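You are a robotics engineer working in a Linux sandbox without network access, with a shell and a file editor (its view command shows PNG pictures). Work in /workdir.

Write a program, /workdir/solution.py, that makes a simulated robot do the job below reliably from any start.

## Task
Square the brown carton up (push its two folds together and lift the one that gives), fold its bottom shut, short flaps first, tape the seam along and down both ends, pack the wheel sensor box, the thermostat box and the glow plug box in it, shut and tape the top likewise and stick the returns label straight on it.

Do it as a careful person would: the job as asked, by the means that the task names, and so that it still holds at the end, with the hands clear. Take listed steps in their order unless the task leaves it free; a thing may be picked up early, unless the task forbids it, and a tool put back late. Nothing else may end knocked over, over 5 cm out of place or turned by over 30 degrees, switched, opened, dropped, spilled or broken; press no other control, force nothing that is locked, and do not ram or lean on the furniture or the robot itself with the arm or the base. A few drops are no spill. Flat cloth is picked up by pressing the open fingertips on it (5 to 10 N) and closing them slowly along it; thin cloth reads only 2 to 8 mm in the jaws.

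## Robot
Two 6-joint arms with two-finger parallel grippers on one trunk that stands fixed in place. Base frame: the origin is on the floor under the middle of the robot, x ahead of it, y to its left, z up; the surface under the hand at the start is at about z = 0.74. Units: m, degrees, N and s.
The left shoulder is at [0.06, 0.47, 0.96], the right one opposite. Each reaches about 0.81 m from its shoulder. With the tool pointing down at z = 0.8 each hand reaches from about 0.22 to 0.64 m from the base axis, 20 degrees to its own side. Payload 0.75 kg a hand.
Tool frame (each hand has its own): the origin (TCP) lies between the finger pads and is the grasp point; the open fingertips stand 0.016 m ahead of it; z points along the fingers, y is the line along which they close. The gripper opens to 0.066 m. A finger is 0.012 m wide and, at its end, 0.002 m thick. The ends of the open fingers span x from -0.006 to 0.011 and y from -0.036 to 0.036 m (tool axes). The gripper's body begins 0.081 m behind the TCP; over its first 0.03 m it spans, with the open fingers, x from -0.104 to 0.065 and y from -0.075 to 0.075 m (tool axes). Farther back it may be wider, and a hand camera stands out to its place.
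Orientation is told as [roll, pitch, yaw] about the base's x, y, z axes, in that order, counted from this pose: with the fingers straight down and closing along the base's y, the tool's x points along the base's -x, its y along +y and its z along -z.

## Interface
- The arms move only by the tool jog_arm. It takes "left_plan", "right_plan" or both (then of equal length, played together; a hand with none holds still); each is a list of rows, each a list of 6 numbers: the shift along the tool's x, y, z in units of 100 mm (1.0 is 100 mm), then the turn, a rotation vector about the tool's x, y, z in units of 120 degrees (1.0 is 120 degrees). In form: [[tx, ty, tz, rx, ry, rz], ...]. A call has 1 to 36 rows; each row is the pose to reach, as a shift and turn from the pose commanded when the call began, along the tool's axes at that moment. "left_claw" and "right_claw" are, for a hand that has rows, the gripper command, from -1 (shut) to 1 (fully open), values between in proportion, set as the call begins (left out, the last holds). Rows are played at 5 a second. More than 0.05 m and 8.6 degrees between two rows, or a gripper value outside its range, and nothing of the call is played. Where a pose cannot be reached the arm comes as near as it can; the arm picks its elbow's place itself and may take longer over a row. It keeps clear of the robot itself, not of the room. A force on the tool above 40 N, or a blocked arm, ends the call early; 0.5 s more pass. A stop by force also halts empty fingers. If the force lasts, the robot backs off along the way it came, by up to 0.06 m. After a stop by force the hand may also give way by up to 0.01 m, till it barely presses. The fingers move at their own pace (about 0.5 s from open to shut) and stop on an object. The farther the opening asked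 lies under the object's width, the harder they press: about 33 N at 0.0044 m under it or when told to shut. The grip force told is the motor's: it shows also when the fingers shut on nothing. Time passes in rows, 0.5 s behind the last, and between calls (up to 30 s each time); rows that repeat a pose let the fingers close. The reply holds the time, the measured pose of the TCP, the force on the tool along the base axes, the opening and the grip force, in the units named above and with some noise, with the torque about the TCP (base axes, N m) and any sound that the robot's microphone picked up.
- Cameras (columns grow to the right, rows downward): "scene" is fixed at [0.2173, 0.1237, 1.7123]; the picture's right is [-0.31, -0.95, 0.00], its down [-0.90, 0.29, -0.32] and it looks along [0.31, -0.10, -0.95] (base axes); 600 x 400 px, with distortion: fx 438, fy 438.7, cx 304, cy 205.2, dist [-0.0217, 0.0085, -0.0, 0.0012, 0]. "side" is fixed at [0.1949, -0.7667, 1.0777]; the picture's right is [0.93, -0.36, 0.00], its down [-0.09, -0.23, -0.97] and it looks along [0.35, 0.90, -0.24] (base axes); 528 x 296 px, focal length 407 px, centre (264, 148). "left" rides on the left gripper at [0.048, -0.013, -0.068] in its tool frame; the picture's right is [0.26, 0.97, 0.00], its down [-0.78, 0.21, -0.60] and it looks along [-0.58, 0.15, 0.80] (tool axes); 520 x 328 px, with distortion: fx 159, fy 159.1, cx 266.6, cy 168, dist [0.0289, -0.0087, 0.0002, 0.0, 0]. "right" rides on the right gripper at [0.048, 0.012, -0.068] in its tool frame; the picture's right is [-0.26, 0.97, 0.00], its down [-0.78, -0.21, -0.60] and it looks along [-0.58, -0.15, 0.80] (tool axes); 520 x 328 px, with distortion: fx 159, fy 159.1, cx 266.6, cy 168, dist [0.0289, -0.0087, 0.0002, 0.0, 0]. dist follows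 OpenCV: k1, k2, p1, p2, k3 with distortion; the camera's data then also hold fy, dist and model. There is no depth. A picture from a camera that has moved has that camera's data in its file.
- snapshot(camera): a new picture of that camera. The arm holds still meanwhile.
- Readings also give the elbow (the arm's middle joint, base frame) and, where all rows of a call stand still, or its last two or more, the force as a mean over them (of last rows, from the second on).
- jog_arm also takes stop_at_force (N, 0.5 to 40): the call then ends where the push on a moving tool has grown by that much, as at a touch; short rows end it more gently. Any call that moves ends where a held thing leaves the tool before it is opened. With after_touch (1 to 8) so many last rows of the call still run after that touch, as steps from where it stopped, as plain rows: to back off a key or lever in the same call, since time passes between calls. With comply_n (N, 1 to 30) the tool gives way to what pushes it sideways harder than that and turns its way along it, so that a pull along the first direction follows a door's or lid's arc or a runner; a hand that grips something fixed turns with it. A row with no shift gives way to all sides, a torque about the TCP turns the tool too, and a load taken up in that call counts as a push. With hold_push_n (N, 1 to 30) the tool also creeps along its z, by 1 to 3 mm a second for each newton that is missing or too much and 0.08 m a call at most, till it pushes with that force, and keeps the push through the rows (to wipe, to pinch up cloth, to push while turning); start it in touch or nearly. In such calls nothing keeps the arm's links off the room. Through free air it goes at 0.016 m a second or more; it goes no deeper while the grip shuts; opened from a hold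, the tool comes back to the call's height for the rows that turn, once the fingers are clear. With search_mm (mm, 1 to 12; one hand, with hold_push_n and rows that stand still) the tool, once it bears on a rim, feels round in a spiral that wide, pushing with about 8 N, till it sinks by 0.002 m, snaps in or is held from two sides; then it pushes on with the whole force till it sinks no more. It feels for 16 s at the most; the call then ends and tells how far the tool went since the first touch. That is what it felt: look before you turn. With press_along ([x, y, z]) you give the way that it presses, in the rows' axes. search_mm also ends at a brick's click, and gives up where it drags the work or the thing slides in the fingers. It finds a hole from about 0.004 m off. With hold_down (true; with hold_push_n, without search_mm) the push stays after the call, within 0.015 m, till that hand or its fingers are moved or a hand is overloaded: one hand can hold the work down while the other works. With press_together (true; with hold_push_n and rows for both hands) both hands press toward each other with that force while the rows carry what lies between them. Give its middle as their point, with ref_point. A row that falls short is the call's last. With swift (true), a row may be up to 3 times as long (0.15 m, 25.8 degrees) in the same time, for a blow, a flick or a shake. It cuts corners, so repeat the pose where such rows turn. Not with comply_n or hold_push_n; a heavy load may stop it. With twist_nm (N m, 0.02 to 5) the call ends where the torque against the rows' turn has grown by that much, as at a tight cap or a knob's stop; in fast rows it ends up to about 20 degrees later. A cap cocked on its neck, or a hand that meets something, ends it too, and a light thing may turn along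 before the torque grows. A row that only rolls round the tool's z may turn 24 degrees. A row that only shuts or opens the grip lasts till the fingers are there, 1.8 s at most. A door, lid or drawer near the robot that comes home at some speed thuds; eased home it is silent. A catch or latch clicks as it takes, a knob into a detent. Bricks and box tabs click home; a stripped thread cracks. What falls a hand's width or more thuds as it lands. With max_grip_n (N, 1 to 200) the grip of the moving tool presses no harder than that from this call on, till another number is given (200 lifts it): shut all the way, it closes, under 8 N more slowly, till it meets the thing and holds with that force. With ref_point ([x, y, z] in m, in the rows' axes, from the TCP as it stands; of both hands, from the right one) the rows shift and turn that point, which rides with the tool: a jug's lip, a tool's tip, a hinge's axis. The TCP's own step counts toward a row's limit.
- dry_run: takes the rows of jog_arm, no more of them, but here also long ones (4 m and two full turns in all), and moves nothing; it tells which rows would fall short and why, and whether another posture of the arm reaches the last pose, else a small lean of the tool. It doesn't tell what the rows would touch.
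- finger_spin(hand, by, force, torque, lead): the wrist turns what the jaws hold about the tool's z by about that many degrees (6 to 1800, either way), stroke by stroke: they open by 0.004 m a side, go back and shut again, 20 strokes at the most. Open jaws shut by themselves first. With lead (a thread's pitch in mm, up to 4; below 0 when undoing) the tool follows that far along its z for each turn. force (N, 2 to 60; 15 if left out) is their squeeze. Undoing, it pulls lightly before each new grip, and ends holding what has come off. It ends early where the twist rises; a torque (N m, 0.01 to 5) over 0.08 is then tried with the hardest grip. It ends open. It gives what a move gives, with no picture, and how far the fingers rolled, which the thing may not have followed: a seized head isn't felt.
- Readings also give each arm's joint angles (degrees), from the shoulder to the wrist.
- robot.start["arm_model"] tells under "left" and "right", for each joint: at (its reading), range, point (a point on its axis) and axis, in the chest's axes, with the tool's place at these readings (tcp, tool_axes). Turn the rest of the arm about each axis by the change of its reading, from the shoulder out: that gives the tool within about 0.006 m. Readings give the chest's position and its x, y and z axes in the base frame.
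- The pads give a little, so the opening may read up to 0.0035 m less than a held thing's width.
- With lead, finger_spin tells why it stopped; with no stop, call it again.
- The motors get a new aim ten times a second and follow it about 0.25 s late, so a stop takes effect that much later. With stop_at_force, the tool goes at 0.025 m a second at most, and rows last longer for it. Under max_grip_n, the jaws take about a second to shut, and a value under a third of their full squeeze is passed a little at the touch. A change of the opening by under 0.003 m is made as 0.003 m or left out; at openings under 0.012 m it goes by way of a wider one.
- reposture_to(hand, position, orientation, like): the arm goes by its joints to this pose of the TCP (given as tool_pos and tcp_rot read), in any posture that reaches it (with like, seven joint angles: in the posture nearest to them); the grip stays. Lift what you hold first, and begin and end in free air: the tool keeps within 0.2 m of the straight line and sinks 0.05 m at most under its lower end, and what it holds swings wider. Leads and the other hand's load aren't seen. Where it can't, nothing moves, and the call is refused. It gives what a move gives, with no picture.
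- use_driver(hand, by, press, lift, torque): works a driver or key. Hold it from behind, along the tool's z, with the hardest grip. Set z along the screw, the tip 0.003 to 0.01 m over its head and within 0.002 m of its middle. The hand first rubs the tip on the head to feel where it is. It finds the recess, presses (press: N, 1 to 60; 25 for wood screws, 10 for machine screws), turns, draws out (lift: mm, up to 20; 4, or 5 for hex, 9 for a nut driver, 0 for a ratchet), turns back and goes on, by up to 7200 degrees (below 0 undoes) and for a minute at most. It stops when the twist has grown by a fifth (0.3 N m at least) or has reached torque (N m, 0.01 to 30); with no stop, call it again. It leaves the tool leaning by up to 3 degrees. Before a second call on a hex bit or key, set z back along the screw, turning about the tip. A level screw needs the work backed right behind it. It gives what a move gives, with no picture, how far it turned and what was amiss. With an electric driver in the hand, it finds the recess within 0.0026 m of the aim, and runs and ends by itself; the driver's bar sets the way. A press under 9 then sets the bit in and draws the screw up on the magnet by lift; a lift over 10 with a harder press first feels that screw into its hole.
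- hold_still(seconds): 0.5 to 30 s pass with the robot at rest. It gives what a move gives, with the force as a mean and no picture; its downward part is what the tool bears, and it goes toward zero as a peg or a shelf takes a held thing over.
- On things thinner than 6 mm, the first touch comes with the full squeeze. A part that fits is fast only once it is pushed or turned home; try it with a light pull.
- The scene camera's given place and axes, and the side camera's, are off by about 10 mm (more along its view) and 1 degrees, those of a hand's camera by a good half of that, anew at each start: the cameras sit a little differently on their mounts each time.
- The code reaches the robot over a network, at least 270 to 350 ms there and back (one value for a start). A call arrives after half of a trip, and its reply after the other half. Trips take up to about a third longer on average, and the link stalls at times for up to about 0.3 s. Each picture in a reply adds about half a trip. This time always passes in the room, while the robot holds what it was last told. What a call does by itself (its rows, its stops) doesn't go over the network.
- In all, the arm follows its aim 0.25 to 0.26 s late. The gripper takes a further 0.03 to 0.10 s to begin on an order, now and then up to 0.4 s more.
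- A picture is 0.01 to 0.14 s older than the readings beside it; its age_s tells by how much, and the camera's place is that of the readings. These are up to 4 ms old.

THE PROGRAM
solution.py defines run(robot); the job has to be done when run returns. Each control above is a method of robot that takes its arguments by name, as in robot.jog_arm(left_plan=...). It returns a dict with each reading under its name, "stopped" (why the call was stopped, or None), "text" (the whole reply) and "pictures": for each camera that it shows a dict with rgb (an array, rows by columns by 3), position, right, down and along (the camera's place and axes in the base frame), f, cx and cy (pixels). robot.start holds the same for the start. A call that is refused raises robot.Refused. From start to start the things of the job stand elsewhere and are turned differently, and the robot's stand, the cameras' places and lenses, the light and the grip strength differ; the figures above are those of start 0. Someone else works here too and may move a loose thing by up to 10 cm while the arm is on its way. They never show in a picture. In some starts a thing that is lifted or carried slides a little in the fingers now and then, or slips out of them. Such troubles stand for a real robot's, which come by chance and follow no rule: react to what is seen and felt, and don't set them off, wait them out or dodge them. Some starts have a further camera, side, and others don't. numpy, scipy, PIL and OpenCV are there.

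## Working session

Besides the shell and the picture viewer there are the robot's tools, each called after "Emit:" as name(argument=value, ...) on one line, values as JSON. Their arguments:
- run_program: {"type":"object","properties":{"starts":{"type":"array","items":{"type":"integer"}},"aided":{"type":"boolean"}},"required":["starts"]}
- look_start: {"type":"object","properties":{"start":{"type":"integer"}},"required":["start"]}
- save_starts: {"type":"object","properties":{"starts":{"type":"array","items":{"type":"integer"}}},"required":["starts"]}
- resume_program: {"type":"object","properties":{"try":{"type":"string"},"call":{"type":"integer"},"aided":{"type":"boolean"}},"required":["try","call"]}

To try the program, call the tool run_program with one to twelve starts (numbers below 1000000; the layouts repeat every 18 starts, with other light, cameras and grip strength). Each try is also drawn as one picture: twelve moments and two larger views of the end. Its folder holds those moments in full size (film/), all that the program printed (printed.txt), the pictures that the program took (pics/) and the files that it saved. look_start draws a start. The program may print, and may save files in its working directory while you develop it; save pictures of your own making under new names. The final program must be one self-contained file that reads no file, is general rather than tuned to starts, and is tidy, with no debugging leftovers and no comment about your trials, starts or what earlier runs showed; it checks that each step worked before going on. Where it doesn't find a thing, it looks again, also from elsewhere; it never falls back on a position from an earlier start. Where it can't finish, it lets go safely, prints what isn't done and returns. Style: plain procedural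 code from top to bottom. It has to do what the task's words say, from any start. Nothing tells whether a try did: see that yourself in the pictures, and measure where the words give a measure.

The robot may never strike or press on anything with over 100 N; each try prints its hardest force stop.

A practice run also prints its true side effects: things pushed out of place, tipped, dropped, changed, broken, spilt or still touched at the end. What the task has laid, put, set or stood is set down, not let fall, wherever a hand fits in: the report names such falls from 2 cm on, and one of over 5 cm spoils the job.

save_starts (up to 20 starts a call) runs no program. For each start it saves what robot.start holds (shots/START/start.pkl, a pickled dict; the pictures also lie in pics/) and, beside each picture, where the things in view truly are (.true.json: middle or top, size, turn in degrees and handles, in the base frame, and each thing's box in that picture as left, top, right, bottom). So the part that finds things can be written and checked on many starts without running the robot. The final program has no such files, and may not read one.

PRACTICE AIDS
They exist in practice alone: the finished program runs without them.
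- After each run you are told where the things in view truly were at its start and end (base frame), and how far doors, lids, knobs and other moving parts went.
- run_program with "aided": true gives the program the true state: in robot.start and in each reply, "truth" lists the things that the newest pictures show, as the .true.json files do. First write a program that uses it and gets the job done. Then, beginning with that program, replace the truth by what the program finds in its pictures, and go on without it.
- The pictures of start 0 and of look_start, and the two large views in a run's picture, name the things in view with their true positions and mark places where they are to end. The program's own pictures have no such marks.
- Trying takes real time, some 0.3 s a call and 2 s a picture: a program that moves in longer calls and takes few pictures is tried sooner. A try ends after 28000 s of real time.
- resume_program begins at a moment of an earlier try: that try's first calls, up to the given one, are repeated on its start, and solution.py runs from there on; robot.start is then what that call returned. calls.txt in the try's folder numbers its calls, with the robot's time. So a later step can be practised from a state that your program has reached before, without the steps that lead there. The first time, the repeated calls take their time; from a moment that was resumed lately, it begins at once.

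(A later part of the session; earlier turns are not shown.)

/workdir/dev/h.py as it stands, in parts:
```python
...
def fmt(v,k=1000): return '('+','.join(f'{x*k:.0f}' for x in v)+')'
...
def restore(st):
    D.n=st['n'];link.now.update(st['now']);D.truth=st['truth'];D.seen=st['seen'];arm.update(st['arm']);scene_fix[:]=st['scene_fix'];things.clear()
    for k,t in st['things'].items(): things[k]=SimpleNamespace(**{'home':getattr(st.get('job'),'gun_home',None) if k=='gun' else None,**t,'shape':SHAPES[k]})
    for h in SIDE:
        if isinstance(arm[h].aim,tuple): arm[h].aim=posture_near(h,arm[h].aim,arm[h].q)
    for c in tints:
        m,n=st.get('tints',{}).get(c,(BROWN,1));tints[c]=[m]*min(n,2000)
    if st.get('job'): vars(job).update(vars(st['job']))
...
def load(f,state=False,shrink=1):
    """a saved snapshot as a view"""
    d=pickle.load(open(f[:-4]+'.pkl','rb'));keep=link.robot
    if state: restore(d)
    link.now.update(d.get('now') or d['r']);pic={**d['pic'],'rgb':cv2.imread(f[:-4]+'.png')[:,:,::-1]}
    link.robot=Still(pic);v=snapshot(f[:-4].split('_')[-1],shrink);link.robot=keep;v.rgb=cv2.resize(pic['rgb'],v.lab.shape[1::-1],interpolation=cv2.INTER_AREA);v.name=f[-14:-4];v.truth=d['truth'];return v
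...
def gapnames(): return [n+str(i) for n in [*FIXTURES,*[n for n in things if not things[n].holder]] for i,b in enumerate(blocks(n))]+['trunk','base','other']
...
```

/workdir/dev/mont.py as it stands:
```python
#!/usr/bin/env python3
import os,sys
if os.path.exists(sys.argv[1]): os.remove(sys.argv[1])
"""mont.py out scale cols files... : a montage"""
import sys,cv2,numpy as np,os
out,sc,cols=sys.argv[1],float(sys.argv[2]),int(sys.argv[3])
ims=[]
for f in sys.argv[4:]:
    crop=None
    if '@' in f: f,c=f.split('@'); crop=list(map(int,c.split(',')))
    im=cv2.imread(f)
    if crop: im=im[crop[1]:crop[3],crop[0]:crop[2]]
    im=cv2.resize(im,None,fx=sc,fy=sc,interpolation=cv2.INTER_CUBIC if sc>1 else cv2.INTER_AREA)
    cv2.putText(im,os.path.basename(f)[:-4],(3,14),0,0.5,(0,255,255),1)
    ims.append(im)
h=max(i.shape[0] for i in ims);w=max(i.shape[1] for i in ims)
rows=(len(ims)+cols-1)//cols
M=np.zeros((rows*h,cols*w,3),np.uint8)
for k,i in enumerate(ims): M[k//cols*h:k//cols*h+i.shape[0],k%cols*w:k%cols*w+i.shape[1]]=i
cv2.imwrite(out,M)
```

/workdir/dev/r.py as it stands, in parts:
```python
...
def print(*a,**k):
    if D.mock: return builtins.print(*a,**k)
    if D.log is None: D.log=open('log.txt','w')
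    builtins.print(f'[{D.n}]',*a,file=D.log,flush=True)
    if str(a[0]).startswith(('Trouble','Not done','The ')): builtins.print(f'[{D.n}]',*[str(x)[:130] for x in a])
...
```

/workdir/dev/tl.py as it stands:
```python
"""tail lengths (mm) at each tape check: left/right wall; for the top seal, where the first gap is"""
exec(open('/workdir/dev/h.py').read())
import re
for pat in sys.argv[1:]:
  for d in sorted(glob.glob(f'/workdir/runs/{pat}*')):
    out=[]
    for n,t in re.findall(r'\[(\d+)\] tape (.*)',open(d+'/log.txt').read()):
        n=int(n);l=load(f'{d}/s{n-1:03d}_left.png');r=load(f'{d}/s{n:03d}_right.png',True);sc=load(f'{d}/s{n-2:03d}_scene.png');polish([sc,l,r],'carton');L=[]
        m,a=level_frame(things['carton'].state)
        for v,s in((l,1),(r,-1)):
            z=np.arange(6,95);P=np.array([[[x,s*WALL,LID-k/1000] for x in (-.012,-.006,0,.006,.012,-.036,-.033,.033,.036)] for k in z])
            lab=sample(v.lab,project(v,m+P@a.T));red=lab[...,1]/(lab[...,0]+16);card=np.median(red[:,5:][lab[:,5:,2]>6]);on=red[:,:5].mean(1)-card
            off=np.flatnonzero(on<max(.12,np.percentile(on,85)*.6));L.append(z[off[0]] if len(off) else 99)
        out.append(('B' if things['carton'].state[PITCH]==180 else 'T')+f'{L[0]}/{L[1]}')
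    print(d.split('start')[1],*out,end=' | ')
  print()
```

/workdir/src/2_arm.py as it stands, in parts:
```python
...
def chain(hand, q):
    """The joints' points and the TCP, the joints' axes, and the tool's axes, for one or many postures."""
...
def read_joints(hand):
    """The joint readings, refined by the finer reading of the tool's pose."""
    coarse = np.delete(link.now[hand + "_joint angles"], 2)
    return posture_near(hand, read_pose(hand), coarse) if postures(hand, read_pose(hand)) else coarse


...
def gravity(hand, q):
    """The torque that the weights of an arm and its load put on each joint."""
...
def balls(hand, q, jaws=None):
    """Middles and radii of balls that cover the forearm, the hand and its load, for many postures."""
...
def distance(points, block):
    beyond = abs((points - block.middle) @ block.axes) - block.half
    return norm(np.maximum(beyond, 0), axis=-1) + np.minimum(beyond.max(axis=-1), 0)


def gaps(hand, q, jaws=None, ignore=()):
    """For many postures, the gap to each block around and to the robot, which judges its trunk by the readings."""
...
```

```bash
cd /workdir && cat dev/r.py dev/lg.sh dev/cl.py dev/h.py dev/mk.sh dev/stub.sh dev/build.sh dev/ed.py; ls; ls runs | tail -30
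```

```text
"""run harness: logs to log.txt, saves snapshots and checkpoints, compares estimates with the truth"""
exec(open('/workdir/dev/h.py').read())
import builtins
D.trace=();D.cams=('left','right');D.names=['carton'];D.log=None;D.save=True;D.step=0;D.tag=0
def print(*a,**k):
    if D.mock: return builtins.print(*a,**k)
    if D.log is None: D.log=open('log.txt','w')
    builtins.print(f'[{D.n}]',*a,file=D.log,flush=True)
    if str(a[0]).startswith(('Trouble','Not done','The ')): builtins.print(f'[{D.n}]',*[str(x)[:130] for x in a])
def note(r):
    for t in r.get('truth') or []: D.truth[t['name']]=t
    if 'truth' in r: D.seen=[t['name'] for t in r['truth']]
def stack(tb=None): return '>'.join(f'{f.name}:{f.lineno}' for f in (traceback.extract_tb(tb) if tb else traceback.extract_stack()) if '/src/' in f.filename and f.name not in('call','follow','move','attempt','work_through','run','snapshot','begin_way'))
class Proxy:
    def __getattr__(s,name):
        if name in('start','Refused'): return getattr(D.robot,name)
        def f(**k):
            r=getattr(D.robot,name)(**k);D.n+=1
            if D.mock: return r
            if name=='snapshot':
                note(r);D.last=r.get('truth') or []
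                if D.save:
                    c=k['camera'];p=r['pictures'][c];cv2.imwrite(f's{D.n:03d}_{c}.png',p['rgb'][:,:,::-1]);link.now.update(r)
                    pickle.dump(dict(dump(),pic={k:v for k,v in p.items() if k!='rgb'},truth=r.get('truth')),open(f's{D.n:03d}_{c}.pkl','wb'))
            else:
                extra=[l[:330] for l in r['text'].split('\n') if not l.startswith(('time_s','left_','right_','chest','left joints','right joints','stops so far'))]
                pickle.dump((D.n,name,stack(),k,{a:b for a,b in r.items() if a not in('pictures','truth')}),open('calls.pkl','ab'))
                print('  .',stack(),*[f"{h[0]}F={fmt(r[h+'_contact_force'],1)} o={r[h+'_opening']*1000:.1f}" for h in SIDE if h+'_plan' in k],*extra)
                if any(t in stack() for t in D.trace):
                    T=[];link.now.update(r)
                    for c in D.cams: s.snapshot(camera=c);T+=D.last
                    print('     true',*[error_of(n,T).split('|')[-1] for n in D.names],*[f'{h[0]}tip={fmt(actual(h)[0]+actual(h)[1][:,2]*.016)}' for h in SIDE])
            return r
        return f
def error_of(name,truth):
    s=things[name].state
    if name=='carton':
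        t=true_state(truth,s);return fs(s)+' | true '+fs(t)
    T={t['name']:t for t in truth};p,R=place(name)
    t=T.get({'label':'returns label','gun':'red tape gun'}.get(name,name))
    if name=='gun': p=p+R@GUNC
    return f"{fmt(p)} {heading(R[:,0]):.0f}"+(f" | true-est {fmt(V(*t['centre'])-p)} yaw {wrap(t['yaw']-heading(R[:,0]),90):.0f} tilt {t['tilt']}" if t else '')
GUNC=V(.1402,.05,0)
_snapshot,_locate,_attempt,_lih,_scan,_best=snapshot,locate,attempt,look_in_hand,scan_flaps,best_posture
def snapshot(camera,*a):
    v=_snapshot(camera,*a);v.truth=getattr(D,'last',[]);return v
def locate(views,name,*a):
    t=time.process_time();ok=_locate(views,name,*a)
    if ok or 'keep_track' not in stack(): print('look',name,''.join(v.camera[0] for v in views),f'{agreement(views,name):.2f}' if ok else 'FAIL',error_of(name,sum((v.truth for v in views),[])),f'{time.process_time()-t:.0f}s')
    return ok
def scan_flaps(views,flaps):
    _scan(views,flaps);print('scan',error_of('carton',sum((v.truth for v in views),[])))
def look_in_hand(name,*a):
    s=things[name].state.copy();_lih(name,*a);d=things[name].state-s;print('in hand',name,fmt(d[:3]),fmt(d[3:6],1),error_of(name,D.truth.values()).split('|')[-1])
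_share,_inside=tape_share,look_inside
def tape_share(views,a,b,facing):
    r=_share(views,a,b,facing);D.shares=getattr(D,'shares',[])[-2:]+[r]
    if facing[2] and len(views)>1: print('tape',D.shares)
    return r
def look_inside(names):
    _inside(names)
    if not D.mock:
        m,a=level_frame(true_state(D.truth.values(),things['carton'].state))
        print('inside',*[fmt(in_carton(n).mean(0)[:2])+'/'+(fmt((D.truth[n]['centre']-m)@a-Z*in_carton(n).mean(0)) if n in D.truth else '') for n in names],fmt(middle_gap()) if len(names)>1 else '')
def best_posture(hand,poses,*a,**k):
    r=_best(hand,poses,*a,**k)
    if r[1]<-.004 and sys._getframe(1).f_code.co_name=='begin_way': print('NO POSTURE',hand,r[1]);why(hand,poses)
    return r
def cp(name):
    if not D.mock: pickle.dump(dump(),open(f'cp_{name}.pkl','wb'));print(f'== cp {name} t={link.now["time_s"]:.0f}')
def attempt(title,action):
    titles=[t for t,_ in STEPS]
    if title in titles and D.step!=titles.index(title): D.step=titles.index(title);cp(D.step)
    def traced():
        try: action()
        except Trouble as e:
            print('raised at',stack(e.__traceback__))
            if not D.mock:
                T=[];cp(f't{D.n}')
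                for c in ['scene',*SIDE]+['side']*('side' in D.robot.start.get('pictures',{})): link.robot.snapshot(camera=c);T+=D.last
                if 'carton' in things: print('state',error_of('carton',T))
            raise
    return _attempt(title,traced)
def begin(robot,run=None,name=None):
    D.robot=robot;link.robot=Proxy()
    if run: restore(pickle.load(open(glob.glob(f'/workdir/runs/{run}*/cp_{name}.pkl')[0],'rb')))
    else:
        link.now.update(robot.start);note(robot.start)
        for h in SIDE: settle(h)
def go(robot,run=None,first=0,last=None,tries=4):
    global TRIES
    TRIES=tries;begin(robot,run,first);D.step=first
    work_through(STEPS[first:last])
    if last: cp(last)
def at(robot,f):
    """take up the state saved with a snapshot"""
    D.robot=robot;link.robot=Proxy();restore(pickle.load(open(glob.glob(f'/workdir/runs/{f}_*.pkl')[0],'rb')));D.truth={}
#!/bin/bash
# lg.sh RUN_startN FROM TO [all]: compact log between two calls
for f in /workdir/runs/$1*/log.txt; do echo "# $f" | sed 's/.workdir.runs.//'; awk -v a=${2:-0} -v b=${3:-9999} '{n=substr($1,2)+0; if(n>=a&&n<=b)print}' $f | grep -E "${4:-^\[[0-9]+\] [a-zA-Z=]|^\[[0-9]+\]    [0-9 ]|heard|stopped}" | grep -v "Not done\|rip$" | sed 's/ 0\/0\/0\/0//g; s/ [?0]\/[?0]\/[?0]\/[?0]//g; s/ [?90]*\/[?90]*\/[?90]*\/[?90]*\( \|$\)/\1/g; s/  */ /g; s/ | true (?,?,?) ? ? ? ?/ |/; s/ [0-9]s$//; s/look //; s/ box//' | cut -c1-190; done
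"""cl.py RUN from to: joint readings and tool positions per call"""
import sys,pickle,glob,numpy as np
f=open(glob.glob(f'/workdir/runs/{sys.argv[1]}*/calls.pkl')[0],'rb')
g=lambda v,k=1:'('+','.join(f'{x*k:.0f}' for x in v)+')'
while f.peek(1):
    n,name,st,k,r=pickle.load(f)
    if int(sys.argv[2])<=n<=int(sys.argv[3]):
        print(n,st[-25:],*[f"{h[0]} q={g(np.delete(r[h+'_joint angles'],2))} p={g(r[h+'_tool_pos'],1000)} F={g(r[h+'_contact_force'])} M={g(r[h+'_moment'],10)} o={r[h+'_opening']*1000:.0f}" for h in('left','right') if len(sys.argv)>4 or h+'_plan' in k or k.get('hand')==h])
"""dev harness: executes src/*.py in this namespace, adds truth helpers"""
import glob,pickle,os,sys,copy,traceback,time
for _f in sorted(glob.glob('/workdir/src/*.py')): exec(compile(open(_f).read(),_f,'exec'))
np.set_printoptions(precision=4,suppress=True,linewidth=200)
V=vec
D=SimpleNamespace(n=0,truth={},seen=[],mock=False,robot=None)
def fmt(v,k=1000): return '('+','.join(f'{x*k:.0f}' for x in v)+')'
def dump():
    return dict(tints={c:(np.median(t,0),len(t)) for c,t in tints.items()},n=D.n,truth=D.truth,seen=D.seen,now={k:v for k,v in link.now.items() if k not in('pictures','truth')},arm=arm,scene_fix=scene_fix,
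        things={k:{**vars(t),'shape':None} for k,t in things.items()},job=globals().get('job'))
def restore(st):
    D.n=st['n'];link.now.update(st['now']);D.truth=st['truth'];D.seen=st['seen'];arm.update(st['arm']);scene_fix[:]=st['scene_fix'];things.clear()
    for k,t in st['things'].items(): things[k]=SimpleNamespace(**{'home':getattr(st.get('job'),'gun_home',None) if k=='gun' else None,**t,'shape':SHAPES[k]})
    for h in SIDE:
        if isinstance(arm[h].aim,tuple): arm[h].aim=posture_near(h,arm[h].aim,arm[h].q)
    for c in tints:
        m,n=st.get('tints',{}).get(c,(BROWN,1));tints[c]=[m]*min(n,2000)
    if st.get('job'): vars(job).update(vars(st['job']))
class Still:
    def __init__(s,pic): s.pic=pic
    def snapshot(s,camera): return dict(pictures={camera:s.pic},text='')
def load(f,state=False,shrink=1):
    """a saved snapshot as a view"""
    d=pickle.load(open(f[:-4]+'.pkl','rb'));keep=link.robot
    if state: restore(d)
    link.now.update(d.get('now') or d['r']);pic={**d['pic'],'rgb':cv2.imread(f[:-4]+'.png')[:,:,::-1]}
    link.robot=Still(pic);v=snapshot(f[:-4].split('_')[-1],shrink);link.robot=keep;v.rgb=cv2.resize(pic['rgb'],v.lab.shape[1::-1],interpolation=cv2.INTER_AREA);v.name=f[-14:-4];v.truth=d['truth'];return v
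def draw(v,names=None,sc=1,crop=None):
    im=cv2.resize((v.rgb[:,:,::-1]+(1-v.free[...,None])*V(40,0,0)).clip(0,255).astype(np.uint8),None,fx=sc,fy=sc,interpolation=cv2.INTER_CUBIC);P=[]
    for n in names or things:
        m=match(v,n,2)
        for p,b in zip((m.pixels+.5)*sc-.5,m.belief): P.append(p);cv2.circle(im,(int(p[0]*8),int(p[1]*8)),6,(0,255,0) if b>.5 else (255,0,255),-1,cv2.LINE_AA,3)
    if crop:
        c=(np.min(P,0)+np.max(P,0))/2 if P else V(*im.shape[1::-1])/2;im=cv2.getRectSubPix(im,crop,tuple(c.round()+.5))
    cv2.putText(im,v.name,(3,12),0,.4,(0,255,255),1);return im
def sheet(ims,cols=3,out='/workdir/v/a.png'):
    h=max(i.shape[0] for i in ims);w=max(i.shape[1] for i in ims);M=np.zeros((-(-len(ims)//cols)*h,cols*w,3),np.uint8)
    for k,i in enumerate(ims): M[k//cols*h:k//cols*h+i.shape[0],k%cols*w:k%cols*w+i.shape[1]]=i
    cv2.imwrite(out,M)
def why(hand,poses,all=False):
    q=None;L=[]
    for i,p in enumerate(poses):
        ps=postures(hand,p)
        if not ps: L.append((-1,i,'out of reach',fmt(p[0]),round(norm(p[0]-p[1]@LINKS[5]-shoulder(hand)),3)));continue
        q=ps[0] if q is None else posture_near(hand,p,q)
        N=gapnames();g=gaps(hand,q[None])[0]+[n.startswith(('carton','bench','other')) for n in N]
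        L.append((min(g.min(),min((q-LOW).min()-4,(HIGH-q).min()-4,q[2]-22,abs(q[4])-5)/100),i,fmt(p[0]),fmt(q,1),N[g.argmin()],round(g.min(),3)))
    for l in L if all else [min(L)]: print('  ',*l[1:])
def gapnames(): return [n+str(i) for n in [*FIXTURES,*[n for n in things if not things[n].holder]] for i,b in enumerate(blocks(n))]+['trunk','base','other']
def true_state(truth,like):
    """carton state from a truth list (nan where unseen)"""
    T={t['name']:t for t in truth};s=np.full(15,np.nan)
    W=[n for n in T if n.endswith(' wall')];F=[n for n in T if 'flap' in n and('front' in n or 'back' in n)]
    for i,(e,f) in enumerate(product(('bottom','top'),('left','right','back','front'))): s[7+i]=T.get(f'brown carton {f} {e} flap',{}).get('now',np.nan)
    if W: s[6]=a=T[W[0]]['now'] if 'back' not in W[0] else 180-T[W[0]]['now']
    if W and F:
        u=-unit(V(*T[W[0]]['axis']));n=F[0];d=unit(V(*T[n]['axis']))*(1 if ('front' in n)==('bottom' in n) else -1)
        e=unit(np.cross(u,d));d=np.cross(e,u);C=[V(*T[n]['centre'])+k*(e*(.0018+.085*sin(a))-d*.085*cos(a)) for n,k in(('brown carton',1),('brown carton back wall',-1)) if n in T]
        C+=[V(*T[n]['centre'])-k*(d*(.12+.0018*sin(a))+e*.0018*cos(a)) for n,k in(('brown carton left wall',1),('brown carton right wall',-1)) if n in T]
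        s[:3]=np.mean(C,0);s[5]=heading(d)-90;s[3]=np.degrees(np.arcsin(d[2]));l=u@spin(Z,s[5]);s[4]=np.degrees(np.arctan2(l[0],l[2]))
        s[4:6]=like[4:6]+wrap(s[4:6]-like[4:6])
    return s
def fs(s): return (fmt(s[:3])+' '+' '.join(f'{x+.01:.0f}' for x in s[3:7])+' '+' '.join('/'.join(f'{x+.01:.0f}' for x in s[k]) for k in FLAPS.values())).replace('nan','?').replace('-0','0')
#!/bin/bash
export OMP_NUM_THREADS=1; cd /workdir/dev
printf '%s\n' "$@" | xargs -P2 -I{} sh -c 'python3 mock.py {} > /tmp/mk_{} 2>&1'
python3 - "$@" <<'PY'
import sys
G={}
for i in sys.argv[1:]:
    G.setdefault('\n'.join(l[:150] for l in open('/tmp/mk_'+i).read().splitlines()[1:] if not l.startswith(('pin','tape','Not done','calls')))[-1500:].replace('The carton is packed, taped and labelled.','OK'),[]).append(i)
for k,v in G.items(): print('--',*v,k)
PY
#!/bin/bash
# stub.sh 'body of run'
printf "exec(open('/workdir/dev/r.py').read())\ndef run(robot):\n    global TRIES\n    %s\n" "$1" > /workdir/solution.py
#!/bin/bash
# concatenate src into solution.py
cd /workdir; python3 - <<'PY'
import glob
open('solution.py','w').write('\n\n\n'.join(open(f).read().strip('\n') for f in sorted(glob.glob('src/*.py')))+'\n')
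PY
python3 -m py_compile solution.py && wc -l solution.py
import glob
def rep(old,new,count=1):
    hits=[(f,open(f).read()) for f in sorted(glob.glob('/workdir/src/*.py'))]
    hits=[(f,s) for f,s in hits if old in s]
    n=sum(s.count(old) for f,s in hits)
    assert n==count or (count is None and n),(n,old)
    for f,s in hits: open(f,'w').write(s.replace(old,new))
def func(name,new):
    """replace a top-level function"""
    import re
    for f in sorted(glob.glob('/workdir/src/*.py')):
        s=open(f).read();m=re.search(rf'^def {name}\(.*?(?=^\n\n\S|\Z)',s,re.S|re.M)
        if m:
            open(f,'w').write(s[:m.start()]+(new.strip('\n')+'\n'+s[m.end():] if new else s[m.end()+2:]));return
    raise KeyError(name)
__pycache__
dev
old
pics
runs
shots
solution.py
src
start0
v
097_start219
097_start220
097_start221
097_start227
097_start229
097_start231
097_start232
097_start233
098_start235
098_start237
098_start239
098_start240
098_start241
098_start242
098_start244
098_start245
098_start248
098_start251
099_start209
099_start254
099_start255
099_start256
099_start258
099_start261
099_start263
099_start264
099_start265
099_start266
099_start267
099_start268
```

```bash
cd /workdir && dev/lg.sh 099_start258 404 440 . | cut -c1-260; python3 dev/cl.py 099_start258 408 432 both; ls runs/099_start258/s41*png runs/099_start258/s42*png
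```

```text
# 099_start258/log.txt
[404] . seal:250>draw_tape:193 lF=(1,2,12) o=0.0
[406] . seal:250>draw_tape:195>guide_roller:145 rF=(-2,-11,-3) o=21.8
[408] in hand gun (-0,-0,-7) (0,-2,0) true-est (-1,3,1) yaw -1 tilt 88
[409] . seal:250>draw_tape:197>guide_roller:145 rF=(-2,-17,-0) o=21.8
[410] . seal:250>draw_tape:198>end_tape:166>guide_roller:145 rF=(-1,-13,-0) o=21.8
[411] . seal:250>draw_tape:198>end_tape:168>guide_roller:145 rF=(-0,-1,-3) o=23.5 heard: rip, snap, rip stopped in row 22 (right hand): the force on the tool passed its limit at 40 N (the re
[411] raised at seal:250>draw_tape:198>end_tape:168>guide_roller:145
[411] == cp t411 t=1091
[415] state (448,-38,792) 0 360 32 89 90/90/90/90 | true (449,-38,792) 0 360 33 88 92/90/90/90
[415] Trouble while shutting and taping the top: stopped in row 22 (right hand): the force on the tool passed its limit at 40 N (the readings are from after the stop); the commanded pose is 
[416] . back_off:42
[417] . back_off:49>withdraw:347 lF=(-1,1,-5) o=0.0
[418] . back_off:51>put_gun_back:119>travel:353>withdraw:347 rF=(1,-5,-0) o=23.5 stopped in row 21 (right hand): the force on the tool passed its limit at 40 N (the readings are from after t
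[418] raised at back_off:51>put_gun_back:119>travel:353>withdraw:347
[418] == cp t418 t=1103
[422] state (448,-38,792) 0 360 32 89 90/90/90/90 | true (449,-38,792) 0 360 33 88 92/90/90/90
[422] Trouble while backing off: stopped in row 21 (right hand): the force on the tool passed its limit at 40 N (the readings are from after the stop) (hand on the robot's body); the command
[423] . back_off:42
[424] . back_off:51>put_gun_back:119>travel:353>withdraw:347 rF=(1,25,-15) o=23.5
[425] . back_off:51>put_gun_back:119>travel:355>swing:181 rF=(-1,-1,-2) o=23.5 heard: snap stopped in row 5 (right hand): the arm was blocked; the commanded pose is now the measured one
[425] raised at back_off:51>put_gun_back:119>travel:355>swing:181
[425] == cp t425 t=1117
[429] state (448,-38,792) 0 360 32 89 90/90/90/90 | true (449,-38,792) 0 360 33 88 92/90/90/90
[429] Trouble while backing off: stopped in row 5 (right hand): the arm was blocked; the commanded pose is now the measured one.
[430] . seal:236>clear_away:22>rest:390>travel:355>swing:181 lF=(5,-1,4) o=0.0
[430] NO POSTURE right -0.0668365609281821
[430] 0 (240,-470,1000) (0,-37,134,0,78,0) base -0.067
[430] raised at seal:236>clear_away:22>rest:390
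[430] == cp t430 t=1124
[434] state (448,-38,792) 0 360 32 89 90/90/90/90 | true (449,-38,792) 0 360 33 88 92/90/90/90
[434] Trouble while shutting and taping the top: the right hand has no room or reach for its work.
[435] . back_off:42
[436] . back_off:51>put_gun_back:119>travel:353>withdraw:347 rF=(-0,11,-14) o=23.3
[437] . back_off:51>put_gun_back:119>travel:355>swing:181 rF=(-1,5,-4) o=23.3 stopped in row 7 (right hand): the arm was blocked; the commanded pose is now the measured one
[437] raised at back_off:51>put_gun_back:119>travel:355>swing:181
[437] == cp t437 t=1135
409 tape:197>guide_roller:145 l q=(32,55,50,40,78,-95) p=(476,56,853) F=(2,1,12) M=(1,2,-2) o=0 r q=(83,61,47,77,-55,-126) p=(299,204,956) F=(-2,-17,-0) M=(2,1,2) o=22
410 tape:166>guide_roller:145 l q=(32,55,50,40,78,-95) p=(476,56,853) F=(1,2,11) M=(1,2,-2) o=0 r q=(83,62,46,76,-55,-127) p=(298,205,950) F=(-1,-13,-0) M=(2,3,2) o=22
411 tape:168>guide_roller:145 l q=(32,55,50,41,78,-95) p=(476,55,853) F=(-4,3,2) M=(-0,-1,1) o=0 r q=(83,62,52,74,-54,-128) p=(297,198,913) F=(-0,-1,-3) M=(2,1,1) o=24
416 back_off:42 l q=(32,55,50,41,78,-95) p=(476,55,853) F=(-5,3,1) M=(-0,-2,1) o=0 r q=(83,62,52,74,-54,-128) p=(297,198,912) F=(-0,-0,-2) M=(2,1,1) o=24
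417 back_off:49>withdraw:347 l q=(32,51,46,40,82,-91) p=(478,56,913) F=(-1,1,-5) M=(-1,-1,1) o=0 r q=(83,62,52,74,-54,-128) p=(297,198,912) F=(1,-0,-3) M=(2,1,1) o=24
418 9>travel:353>withdraw:347 l q=(32,51,46,40,82,-91) p=(478,56,913) F=(3,-2,0) M=(0,1,-1) o=0 r q=(86,62,54,76,-57,-129) p=(269,194,902) F=(1,-5,-0) M=(0,2,1) o=24
423 back_off:42 l q=(32,51,46,40,82,-91) p=(478,56,913) F=(3,-1,0) M=(-0,1,-0) o=0 r q=(86,62,54,76,-57,-129) p=(269,194,902) F=(1,-5,0) M=(0,2,1) o=24
424 9>travel:353>withdraw:347 l q=(32,51,46,40,82,-91) p=(478,56,913) F=(4,-1,-0) M=(-0,1,-0) o=0 r q=(90,61,55,79,-61,-131) p=(229,191,905) F=(1,25,-15) M=(2,2,3) o=24
425 :119>travel:355>swing:181 l q=(32,51,46,40,82,-91) p=(478,56,913) F=(4,-2,-0) M=(-0,1,-0) o=0 r q=(91,61,55,79,-61,-130) p=(223,193,905) F=(-1,-1,-2) M=(3,0,0) o=24
430 :390>travel:355>swing:181 l q=(2,-35,134,-4,79,5) p=(240,479,994) F=(5,-1,4) M=(-0,2,0) o=0 r q=(91,61,55,79,-61,-130) p=(223,193,904) F=(0,1,-3) M=(3,0,0) o=23
runs/099_start258/s412_scene.png
runs/099_start258/s413_left.png
runs/099_start258/s414_right.png
runs/099_start258/s415_side.png
runs/099_start258/s419_scene.png
runs/099_start258/s420_left.png
runs/099_start258/s421_right.png
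runs/099_start258/s422_side.png
runs/099_start258/s426_scene.png
runs/099_start258/s427_left.png
runs/099_start258/s428_right.png
runs/099_start258/s429_side.png
```

```bash
cd /workdir && R=runs/099_start258; python3 dev/mont.py v/a.png 1.2 2 $R/s412_scene.png $R/s414_right.png $R/s426_scene.png $R/s428_right.png; python3 - <<'E'
import pickle
f=open('/workdir/runs/099_start258/calls.pkl','rb')
while f.peek(1):
    n,name,st,k,r=pickle.load(f)
    if n in(411,418): print(n,len(k['right_plan']),r['stopped'])
E
dev/lg.sh 099_start258 380 411 . | cut -c1-200
```

```text
411 26 stopped in row 22 (right hand): the force on the tool passed its limit at 40 N (the readings are from after the stop); the commanded pose is now the measured one
418 23 stopped in row 21 (right hand): the force on the tool passed its limit at 40 N (the readings are from after the stop) (hand on the robot's body); the commanded pose is now the measured one
# 099_start258/log.txt
[380] . seal:249>take_gun:102>approach:119>travel:355>swing:181 rF=(-12,-2,0) o=50.2
[382] gun rs 0.83 (618,-432,769) 86 | true-est (3,4,0) yaw -0 tilt 0
[383] . seal:249>take_gun:103 rF=(3,0,3) o=50.2
[384] . seal:249>take_gun:104>grip:368>set_jaws:362 rF=(9,2,11) o=21.8
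[385] . seal:249>take_gun:108>swing:181 rF=(11,1,-9) o=21.8
[386] . seal:249>take_gun:108>swing:178
[387] . seal:249>take_gun:108>swing:181 rF=(3,-1,-0) o=21.8
[388] . seal:249>take_gun:110>swing:181 rF=(1,0,-10) o=21.8
[389] . seal:250>draw_tape:184>travel:355>swing:181 rF=(-9,-3,-2) o=21.8
[391] carton sl 0.80 (448,-38,792) 0 360 32 89 90/90/90/90 | true (447,-36,792) 0 360 33 88 92/90/90/90
[394] in hand gun (0,-0,0) (0,0,-0) true-est (2,4,1) yaw -0 tilt 91
[395] . seal:250>draw_tape:186>start_tape:153>guide_roller:145 rF=(8,4,-10) o=21.8
[397] . seal:250>draw_tape:187>guide_roller:145 rF=(1,-1,-10) o=21.8
[400] in hand gun (3,-0,8) (-0,3,360) true-est (2,3,2) yaw -3 tilt 93
[402] . seal:250>draw_tape:191 lF=(1,-1,-4) o=48.3
[403] . seal:250>draw_tape:192 lF=(-13,7,0) o=0.0
[404] . seal:250>draw_tape:193 lF=(1,2,12) o=0.0
[406] . seal:250>draw_tape:195>guide_roller:145 rF=(-2,-11,-3) o=21.8
[408] in hand gun (-0,-0,-7) (0,-2,0) true-est (-1,3,1) yaw -1 tilt 88
[409] . seal:250>draw_tape:197>guide_roller:145 rF=(-2,-17,-0) o=21.8
[410] . seal:250>draw_tape:198>end_tape:166>guide_roller:145 rF=(-1,-13,-0) o=21.8
[411] . seal:250>draw_tape:198>end_tape:168>guide_roller:145 rF=(-0,-1,-3) o=23.5 heard: rip, snap, rip stopped in row 22 (right hand): the force on the tool passed its limit at 40 N (the re
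[411] raised at seal:250>draw_tape:198>end_tape:168>guide_roller:145
[411] == cp t411 t=1091
```

View /workdir/v/a.png

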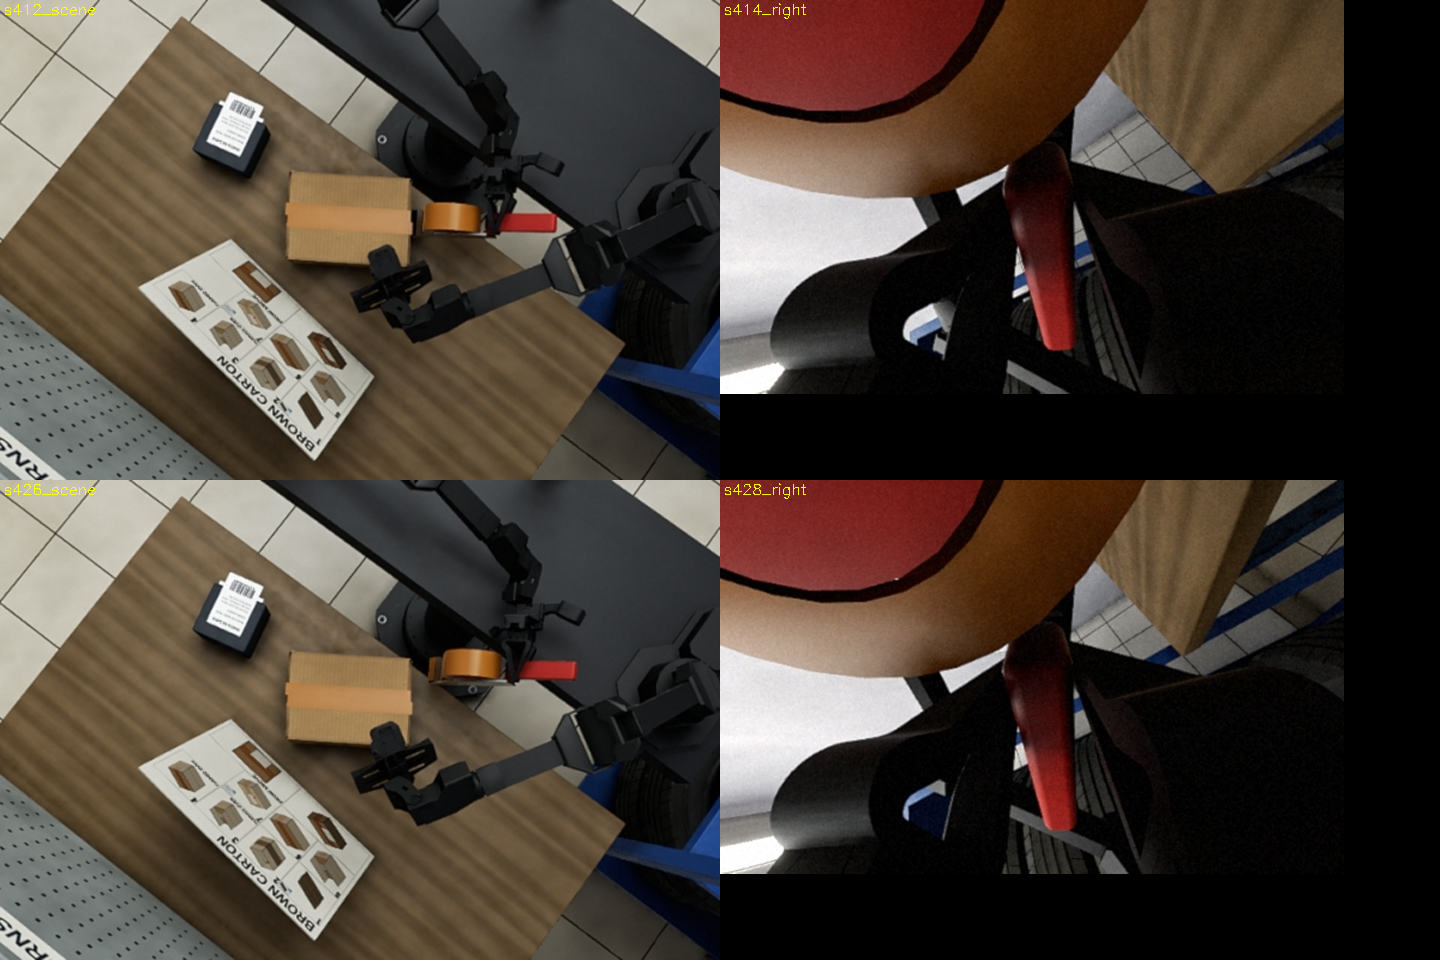

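```bash
cd /workdir && cat > /tmp/a.py <<'E'
exec(open('/workdir/dev/h.py').read())
for c in ('t411','t418','t425'):
    restore(pickle.load(open(f'/workdir/runs/099_start258/cp_{c}.pkl','rb')))
    q=read_joints('right')+arm['right'].fix[:6]
    P,_,F=chain('right',q)
    print(c,'fix',arm['right'].fix[:6].round(1),'q',fmt(q,1),[fmt(p) for p in P],'z',F[:,2].round(2),'x',F[:,0].round(2),gravity('right',q).round(1))
    N=gapnames();g=gaps('right',q[None])[0]
    print([(N[i],round(g[i],3)) for i in np.argsort(g)[:5]])
    m,r=balls('right',q[None]);d=distance(m,TRUNK)[0]-r;print((d*1000).round())
    m,r=balls('right',read_joints('right')[None]);d=distance(m,TRUNK)[0]-r;print((d*1000).round())
E
python3 /tmp/a.py; grep -l "robot's body" runs/0[89]*/log.txt; grep -h "passed its limit" runs/09*/log.txt | grep " \. " | cut -c1-130 | head -20
```

```text
t411 fix [-0.5  0.2 -0.1  0.   0.9 -0.2] q (83,63,52,74,-53,-128) ['(60,-470,960)', '(60,-470,960)', '(98,-179,1045)', '(133,91,919)', '(133,91,919)', '(133,91,919)', '(301,199,909)'] z [ 0.84  0.54 -0.05] x [ 0.48 -0.79 -0.39] [  0.  -13.7  -5.9  -1.4  -0.9  -0.4]
[('carton8', np.float64(-0.022)), ('carton4', np.float64(-0.002)), ('carton7', np.float64(0.003)), ('carton6', np.float64(0.004)), ('trunk', np.float64(0.023))]
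[ 75.  67.  71.  22.  84.  37.  45. 136. 116.  90.  52. 154. 139. 122. 102. 134. 114. 112. 111. 114. 111. 117. 121. 112. 174. 163. 185.  70.  91. 112. 133. 154. 175.]
[ 77.  69.  69.  23.  85.  39.  47. 134. 114.  88.  50. 152. 137. 120. 102. 131. 111. 112. 111. 113. 111. 116. 119. 113. 169. 159. 180.  72.  93. 113. 134. 155. 176.]
t418 fix [-0.5  0.2 -0.1  0.   0.9 -0.2] q (86,63,54,76,-56,-129) ['(60,-470,960)', '(60,-470,960)', '(83,-177,1045)', '(103,91,912)', '(103,91,912)', '(103,91,912)', '(273,195,899)'] z [ 0.85  0.52 -0.07] x [ 0.46 -0.8  -0.37] [  0.  -13.5  -5.7  -1.5  -0.9  -0.4]
[('carton8', np.float64(-0.011)), ('carton4', np.float64(0.009)), ('trunk', np.float64(0.01)), ('carton11', np.float64(0.014)), ('carton7', np.float64(0.015))]
[ 65.  58.  43.   7.  69.  29.  38. 106.  86.  60.  24. 124. 110.  94.  79. 104.  83.  85.  85.  86.  86.  88.  91.  88. 143. 132. 154.  64.  87. 109. 131. 153. 175.]
[ 68.  60.  42.  10.  71.  31.  39. 104.  84.  58.  23. 123. 109.  94.  79. 101.  80.  85.  86.  86.  87.  87.  89.  90. 138. 127. 149.  66.  88. 110. 132. 154. 176.]
t425 fix [-0.5  0.2 -0.1  0.   0.9 -0.2] q (90,61,55,79,-60,-130) ['(60,-470,960)', '(60,-470,960)', '(58,-178,1052)', '(57,90,917)', '(57,90,917)', '(57,90,917)', '(227,194,901)'] z [ 0.85  0.52 -0.08] x [ 0.46 -0.81 -0.37] [  0.  -13.3  -5.6  -1.5  -0.9  -0.4]
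[('carton8', np.float64(0.013)), ('trunk', np.float64(0.013)), ('carton11', np.float64(0.017)), ('carton4', np.float64(0.023)), ('carton7', np.float64(0.029))]
[ 69.  61.  26.  11.  72.  33.  42.  69.  52.  31.  12.  92.  82.  73.  69.  64.  44.  66.  70.  62.  76.  60.  59.  82.  96.  85. 107.  69.  92. 114. 137. 159. 182.]
[ 71.  64.  28.  13.  74.  35.  44.  68.  52.  33.  15.  92.  83.  74.  71.  62.  42.  68.  73.  64.  79.  61.  59.  86.  91.  80. 102.  71.  93. 115. 138. 160. 183.]
runs/096_start201/log.txt
runs/099_start258/log.txt
[17]   .  rF=(0,-2,-2) o=23.2 stopped in row 5 (right hand): the force on the tool passed its limit at 40 N (the readings are from
[265]   . pack:190>take_box:62 lF=(-0,0,7) o=65.9 stopped in row 8 (left hand): the force on the tool passed its limit at 51 N (th
[60]   . square_up:107>slide_flat:82 lF=(4,-7,1) o=19.6 rF=(4,4,2) o=20.0 stopped in row 12 (left hand): the force on the tool pas
[411]   . seal:250>draw_tape:198>end_tape:168>guide_roller:145 rF=(-0,-1,-3) o=23.5 heard: rip, snap, rip stopped in row 22 (right
[418]   . back_off:51>put_gun_back:119>travel:353>withdraw:347 rF=(1,-5,-0) o=23.5 stopped in row 21 (right hand): the force on th
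[453]   . back_off:51>put_gun_back:119>travel:355>swing:181 rF=(-0,4,-2) o=23.3 stopped in row 21 (right hand): the force on the t
[459]   . back_off:51>put_gun_back:119>travel:355>swing:181 rF=(-1,-14,-2) o=23.3 stopped in row 22 (right hand): the force on the
[475]   . back_off:51>put_gun_back:119>travel:355>swing:181 rF=(-0,-8,-2) o=23.3 stopped in row 20 (right hand): the force on the 
```

```bash
cd /workdir && for f in runs/09[89]*/log.txt; do echo -n "$(echo $f | cut -c6-8,15-17) "; grep -E "end_tape|start_tape|== cp (5|12) " $f | grep -v raised | sed -E 's/.*== cp.*/ ||/; s/.*(start|end)_tape:([0-9]+).*o=([0-9.]+)( heard: )?/\2:/; s/, //g; s/rip/r/g; s/snap/S/g' | cut -c1-14 | tr '\n' ' ' | sed 's/1[0-9][0-9]: //g'; echo; done; python3 dev/tl.py 098 099 2>&1 | tail -30
```

```text
098235 155:rr 167:rr 174:S  || 155:rr 167:rr 168:r 174:S  || 
098237 155:rr 167:r 174:S  || 155:rr 167:rr 174:S  || 
098239 155:rr 167:r 175:rr 175:S  || 155:r 167:rr 174:S  || 
098240 155:rr 167:r 174:S  || 155:rr 167:rr 168:r 174:S  || 
098241 155:r 167:rr 174:S  || 155:r 167:rr 168:Sr 174:S  || 
098242 155:rr 167:rr 174:S  || 155:rr 167:rr 168:SrSr 174:S  || 
098244 155:rr 167:rr 174:S  || 155:rr 167:rr 174:S  || 
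098245 155:rr 167:rr 174:S  || 155:rr 167:SrSr 174:S 155:rr 167:r 168:Sr 174:S  || 
098248 155:rr 167:rr 174:S  || 155:r 167:rr 168:SrSr 174:S  || 
098251 155:rr 167:rr 174:S  || 155:rr 167:rr 174:S  || 
099209 155:rr 168:rr 175:S  || 155:r 168:rr 175:S  || 
099254 155:rr 168:rr 175:S  || 155:rr 168:rr 175:S  || 
099255 155:rr 168:rr 175:S  || 155:rr 168:r 175:S  || 
099256 155:rr 168:rr 175:S  || 155:rr 168:rr 169:r 175:S  || 
099258 155:rr 168:rr 175:S  || 155:rr 168:rSr stoppe 
099261 
099263 
099264 155:rr 168:rr 175:S  || 
099265 155:rr 168:rr 175:S  || 155:rr 168:rr 175:S  || 
099266 155:rr 168:rr 175:S  || 155:rr 168:rr 175:S  || 
099267 155:r 168:rr 175:S  || 155:rr 168:rr 175:S  || 
099268 155:rr 168:rr 175:S  || 155:rr 168:r 175:S 
235 B61/60 T99/93 | 237 B41/62 T61/99 | 239 B39/60 T59/99 | 240 B41/63 T59/99 | 241 B62/62 T99/99 | 242 B61/61 T99/99 | 244 B61/61 T99/99 | 245 B61/62 T6/99 T99/99 | 248 B60/61 T99/99 | 251 B62/61 T99/99 | 
209 B61/61 T99/99 | 254 B63/61 T99/99 | 255 B61/61 T99/99 | 256 B60/59 T99/99 | 258 B60/62 | 261 | 263 | 264 B59/61 | 265 B59/60 T99/94 | 266 B61/60 T99/99 | 267 B58/59 T99/83 | 268 B59/60 | 
```

```bash
cd /workdir && dev/lg.sh 099_start264 272 312 . | cut -c1-230; python3 dev/cl.py 099_start264 280 299; grep -h "left the tool\|leaves the tool\|has left" runs/09[4-9]*/log.txt | grep " \. " | cut -c1-150
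```

```text
# 099_start264/log.txt
[272] . pack:190>take_box:58>set_jaws:362 lF=(1,1,-6) o=66.0
[273] . pack:190>take_box:58>travel:355>swing:181 lF=(-8,1,1) o=66.0
[275] wheel sensor sl 0.77 (451,405,758) 16 | true-est (1,-2,0) yaw -0 tilt 0
[276] . pack:190>take_box:62 lF=(2,0,3) o=66.0
[277] . pack:190>take_box:63>grip:368>set_jaws:362 lF=(-4,0,2) o=51.0
[278] . pack:190>take_box:65 lF=(-0,0,-4) o=51.8
[279] . pack:192>put_in:168>approach:119>travel:355>swing:181 lF=(-2,-1,-1) o=0.4 stopped in row 1 (left hand): the held thing left the tool; the commanded pose is now the measured one
[279] raised at pack:192>put_in:168>approach:119>travel:355>swing:181
[279] == cp t279 t=715
[283] state (438,-48,792) 0 360 36 88 0/0/-1/0 | true (437,-51,792) 0 360 36 88 1/0/0/1
[283] Trouble while packing the wheel sensor: stopped in row 1 (left hand): the held thing left the tool; the commanded pose is now the measured one.
[284] . back_off:42
[285] carton s 0.80 (438,-48,792) 0 360 36 88 1/0/-1/0 | true (437,-51,792) 0 360 36 88 1/0/0/1
[286] wheel sensor s 0.81 (452,404,758) 19 | true-est (-0,-3,0) yaw 1 tilt 0
[287] . pack:190>take_box:58>set_jaws:362 lF=(1,-0,0) o=66.0
[288] . pack:190>take_box:58>travel:355>swing:181 lF=(1,-1,2) o=66.0
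[290] wheel sensor sl 0.77 (452,404,758) 20 | true-est (0,-3,0) yaw 0 tilt 0
[291] . pack:190>take_box:62 lF=(1,-1,2) o=66.0
[292] . pack:190>take_box:63>grip:368>set_jaws:362 lF=(3,1,6) o=51.2
[293] . pack:190>take_box:65 lF=(-1,-1,-5) o=51.2
[294] . pack:192>put_in:168>approach:119>travel:355>swing:181 lF=(4,-0,2) o=0.0 stopped in row 9 (left hand): the held thing left the tool; the commanded pose is now the measured one
[294] raised at pack:192>put_in:168>approach:119>travel:355>swing:181
[294] == cp t294 t=740
[298] state (438,-48,792) 0 360 36 88 1/0/-1/0 | true (437,-51,792) 0 360 36 88 1/0/0/1
[298] Trouble while packing the wheel sensor: stopped in row 9 (left hand): the held thing left the tool; the commanded pose is now the measured one.
[299] . back_off:42
[300] carton s 0.81 (437,-48,792) 0 360 36 88 1/-1/-1/0 | true (437,-51,792) 0 360 36 88 1/0/0/1
[301] wheel sensor s FAIL (493,242,758) 66 | true-est (33,25,8) yaw 6 tilt 90
[302] . pack:186>seek:111>hunt:92>rest:390>travel:355>swing:181 lF=(5,-2,2) o=0.0
[303] wheel sensor s FAIL (493,242,758) 66 | true-est (33,25,8) yaw 6 tilt 90
[304] . pack:186>seek:111>hunt:97>view_from:85>set_jaws:362 lF=(5,-0,0) o=66.0
[305] . pack:186>seek:111>hunt:97>view_from:85>travel:355>swing:181 lF=(-4,2,-2) o=66.0
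[306] wheel sensor l 0.74 (534,267,758) 73 | true-est (-8,-0,8) yaw -1 tilt 90
[307] . pack:186>seek:111>hunt:99>rest:390>travel:355>swing:181 lF=(5,-2,1) o=66.0
[308] . pack:190>take_box:58>travel:355>swing:181 lF=(-6,1,0) o=66.0
[309] . pack:190>take_box:58>travel:355>swing:178
[310] . pack:190>take_box:58>travel:355>swing:181 lF=(-9,3,0) o=66.0
[312] wheel sensor sl FAIL (534,267,758) 73 | true-est (-8,-0,8) yaw -1 tilt 90
[312] wheel sensor ls FAIL (534,267,758) 73 | true-est (-8,-0,8) yaw -1 tilt 90
[312] raised at pack:190>take_box:59>look:59
[312] == cp t312 t=770
284 back_off:42
287 >take_box:58>set_jaws:362 l q=(6,29,91,10,77,-159) p=(454,397,853) F=(1,-0,0) M=(0,0,-0) o=66
288 x:58>travel:355>swing:181 l q=(5,30,92,10,74,-158) p=(456,399,837) F=(1,-1,2) M=(0,2,-1) o=66
291 pack:190>take_box:62 l q=(5,38,94,11,66,-160) p=(452,401,773) F=(1,-1,2) M=(0,2,-1) o=66
292 :63>grip:368>set_jaws:362 l q=(5,38,94,12,65,-160) p=(452,401,771) F=(3,1,6) M=(-1,3,0) o=51
293 pack:190>take_box:65 l q=(5,29,92,11,76,-158) p=(452,402,846) F=(-1,-1,-5) M=(-0,-2,0) o=51
294 :119>travel:355>swing:181 l q=(22,26,78,17,73,-96) p=(491,238,938) F=(4,-0,2) M=(1,2,-1) o=0
299 back_off:42
[292]   . pack:188>take_box:65 lF=(-0,-0,0) o=31.7 stopped in row 4 (left hand): the held thing left the tool; the commanded pose is now the measured 
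[381]   . pack:188>take_box:65 lF=(1,1,1) o=18.9 stopped in row 4 (left hand): the held thing left the tool; the commanded pose is now the measured on
[279]   . pack:188>take_box:65 lF=(2,-0,2) o=0.0 stopped in row 4 (left hand): the held thing left the tool; the commanded pose is now the measured on
[351]   . pack:188>take_box:65 lF=(-1,1,-1) o=4.7 stopped in row 4 (left hand): the held thing left the tool; the commanded pose is now the measured o
[279]   . pack:192>put_in:168>approach:119>travel:355>swing:181 lF=(-2,-1,-1) o=0.4 stopped in row 1 (left hand): the held thing left the tool; the co
[294]   . pack:192>put_in:168>approach:119>travel:355>swing:181 lF=(4,-0,2) o=0.0 stopped in row 9 (left hand): the held thing left the tool; the comm
[293]   . pack:190>take_box:65 lF=(0,0,-0) o=11.8 stopped in row 4 (left hand): the held thing left the tool; the commanded pose is now the measured o
[478]   . seal:251>put_gun_back:120>swing:181 rF=(0,-1,0) o=0.0 stopped in row 7 (right hand): the held thing left the tool; the commanded pose is now
```

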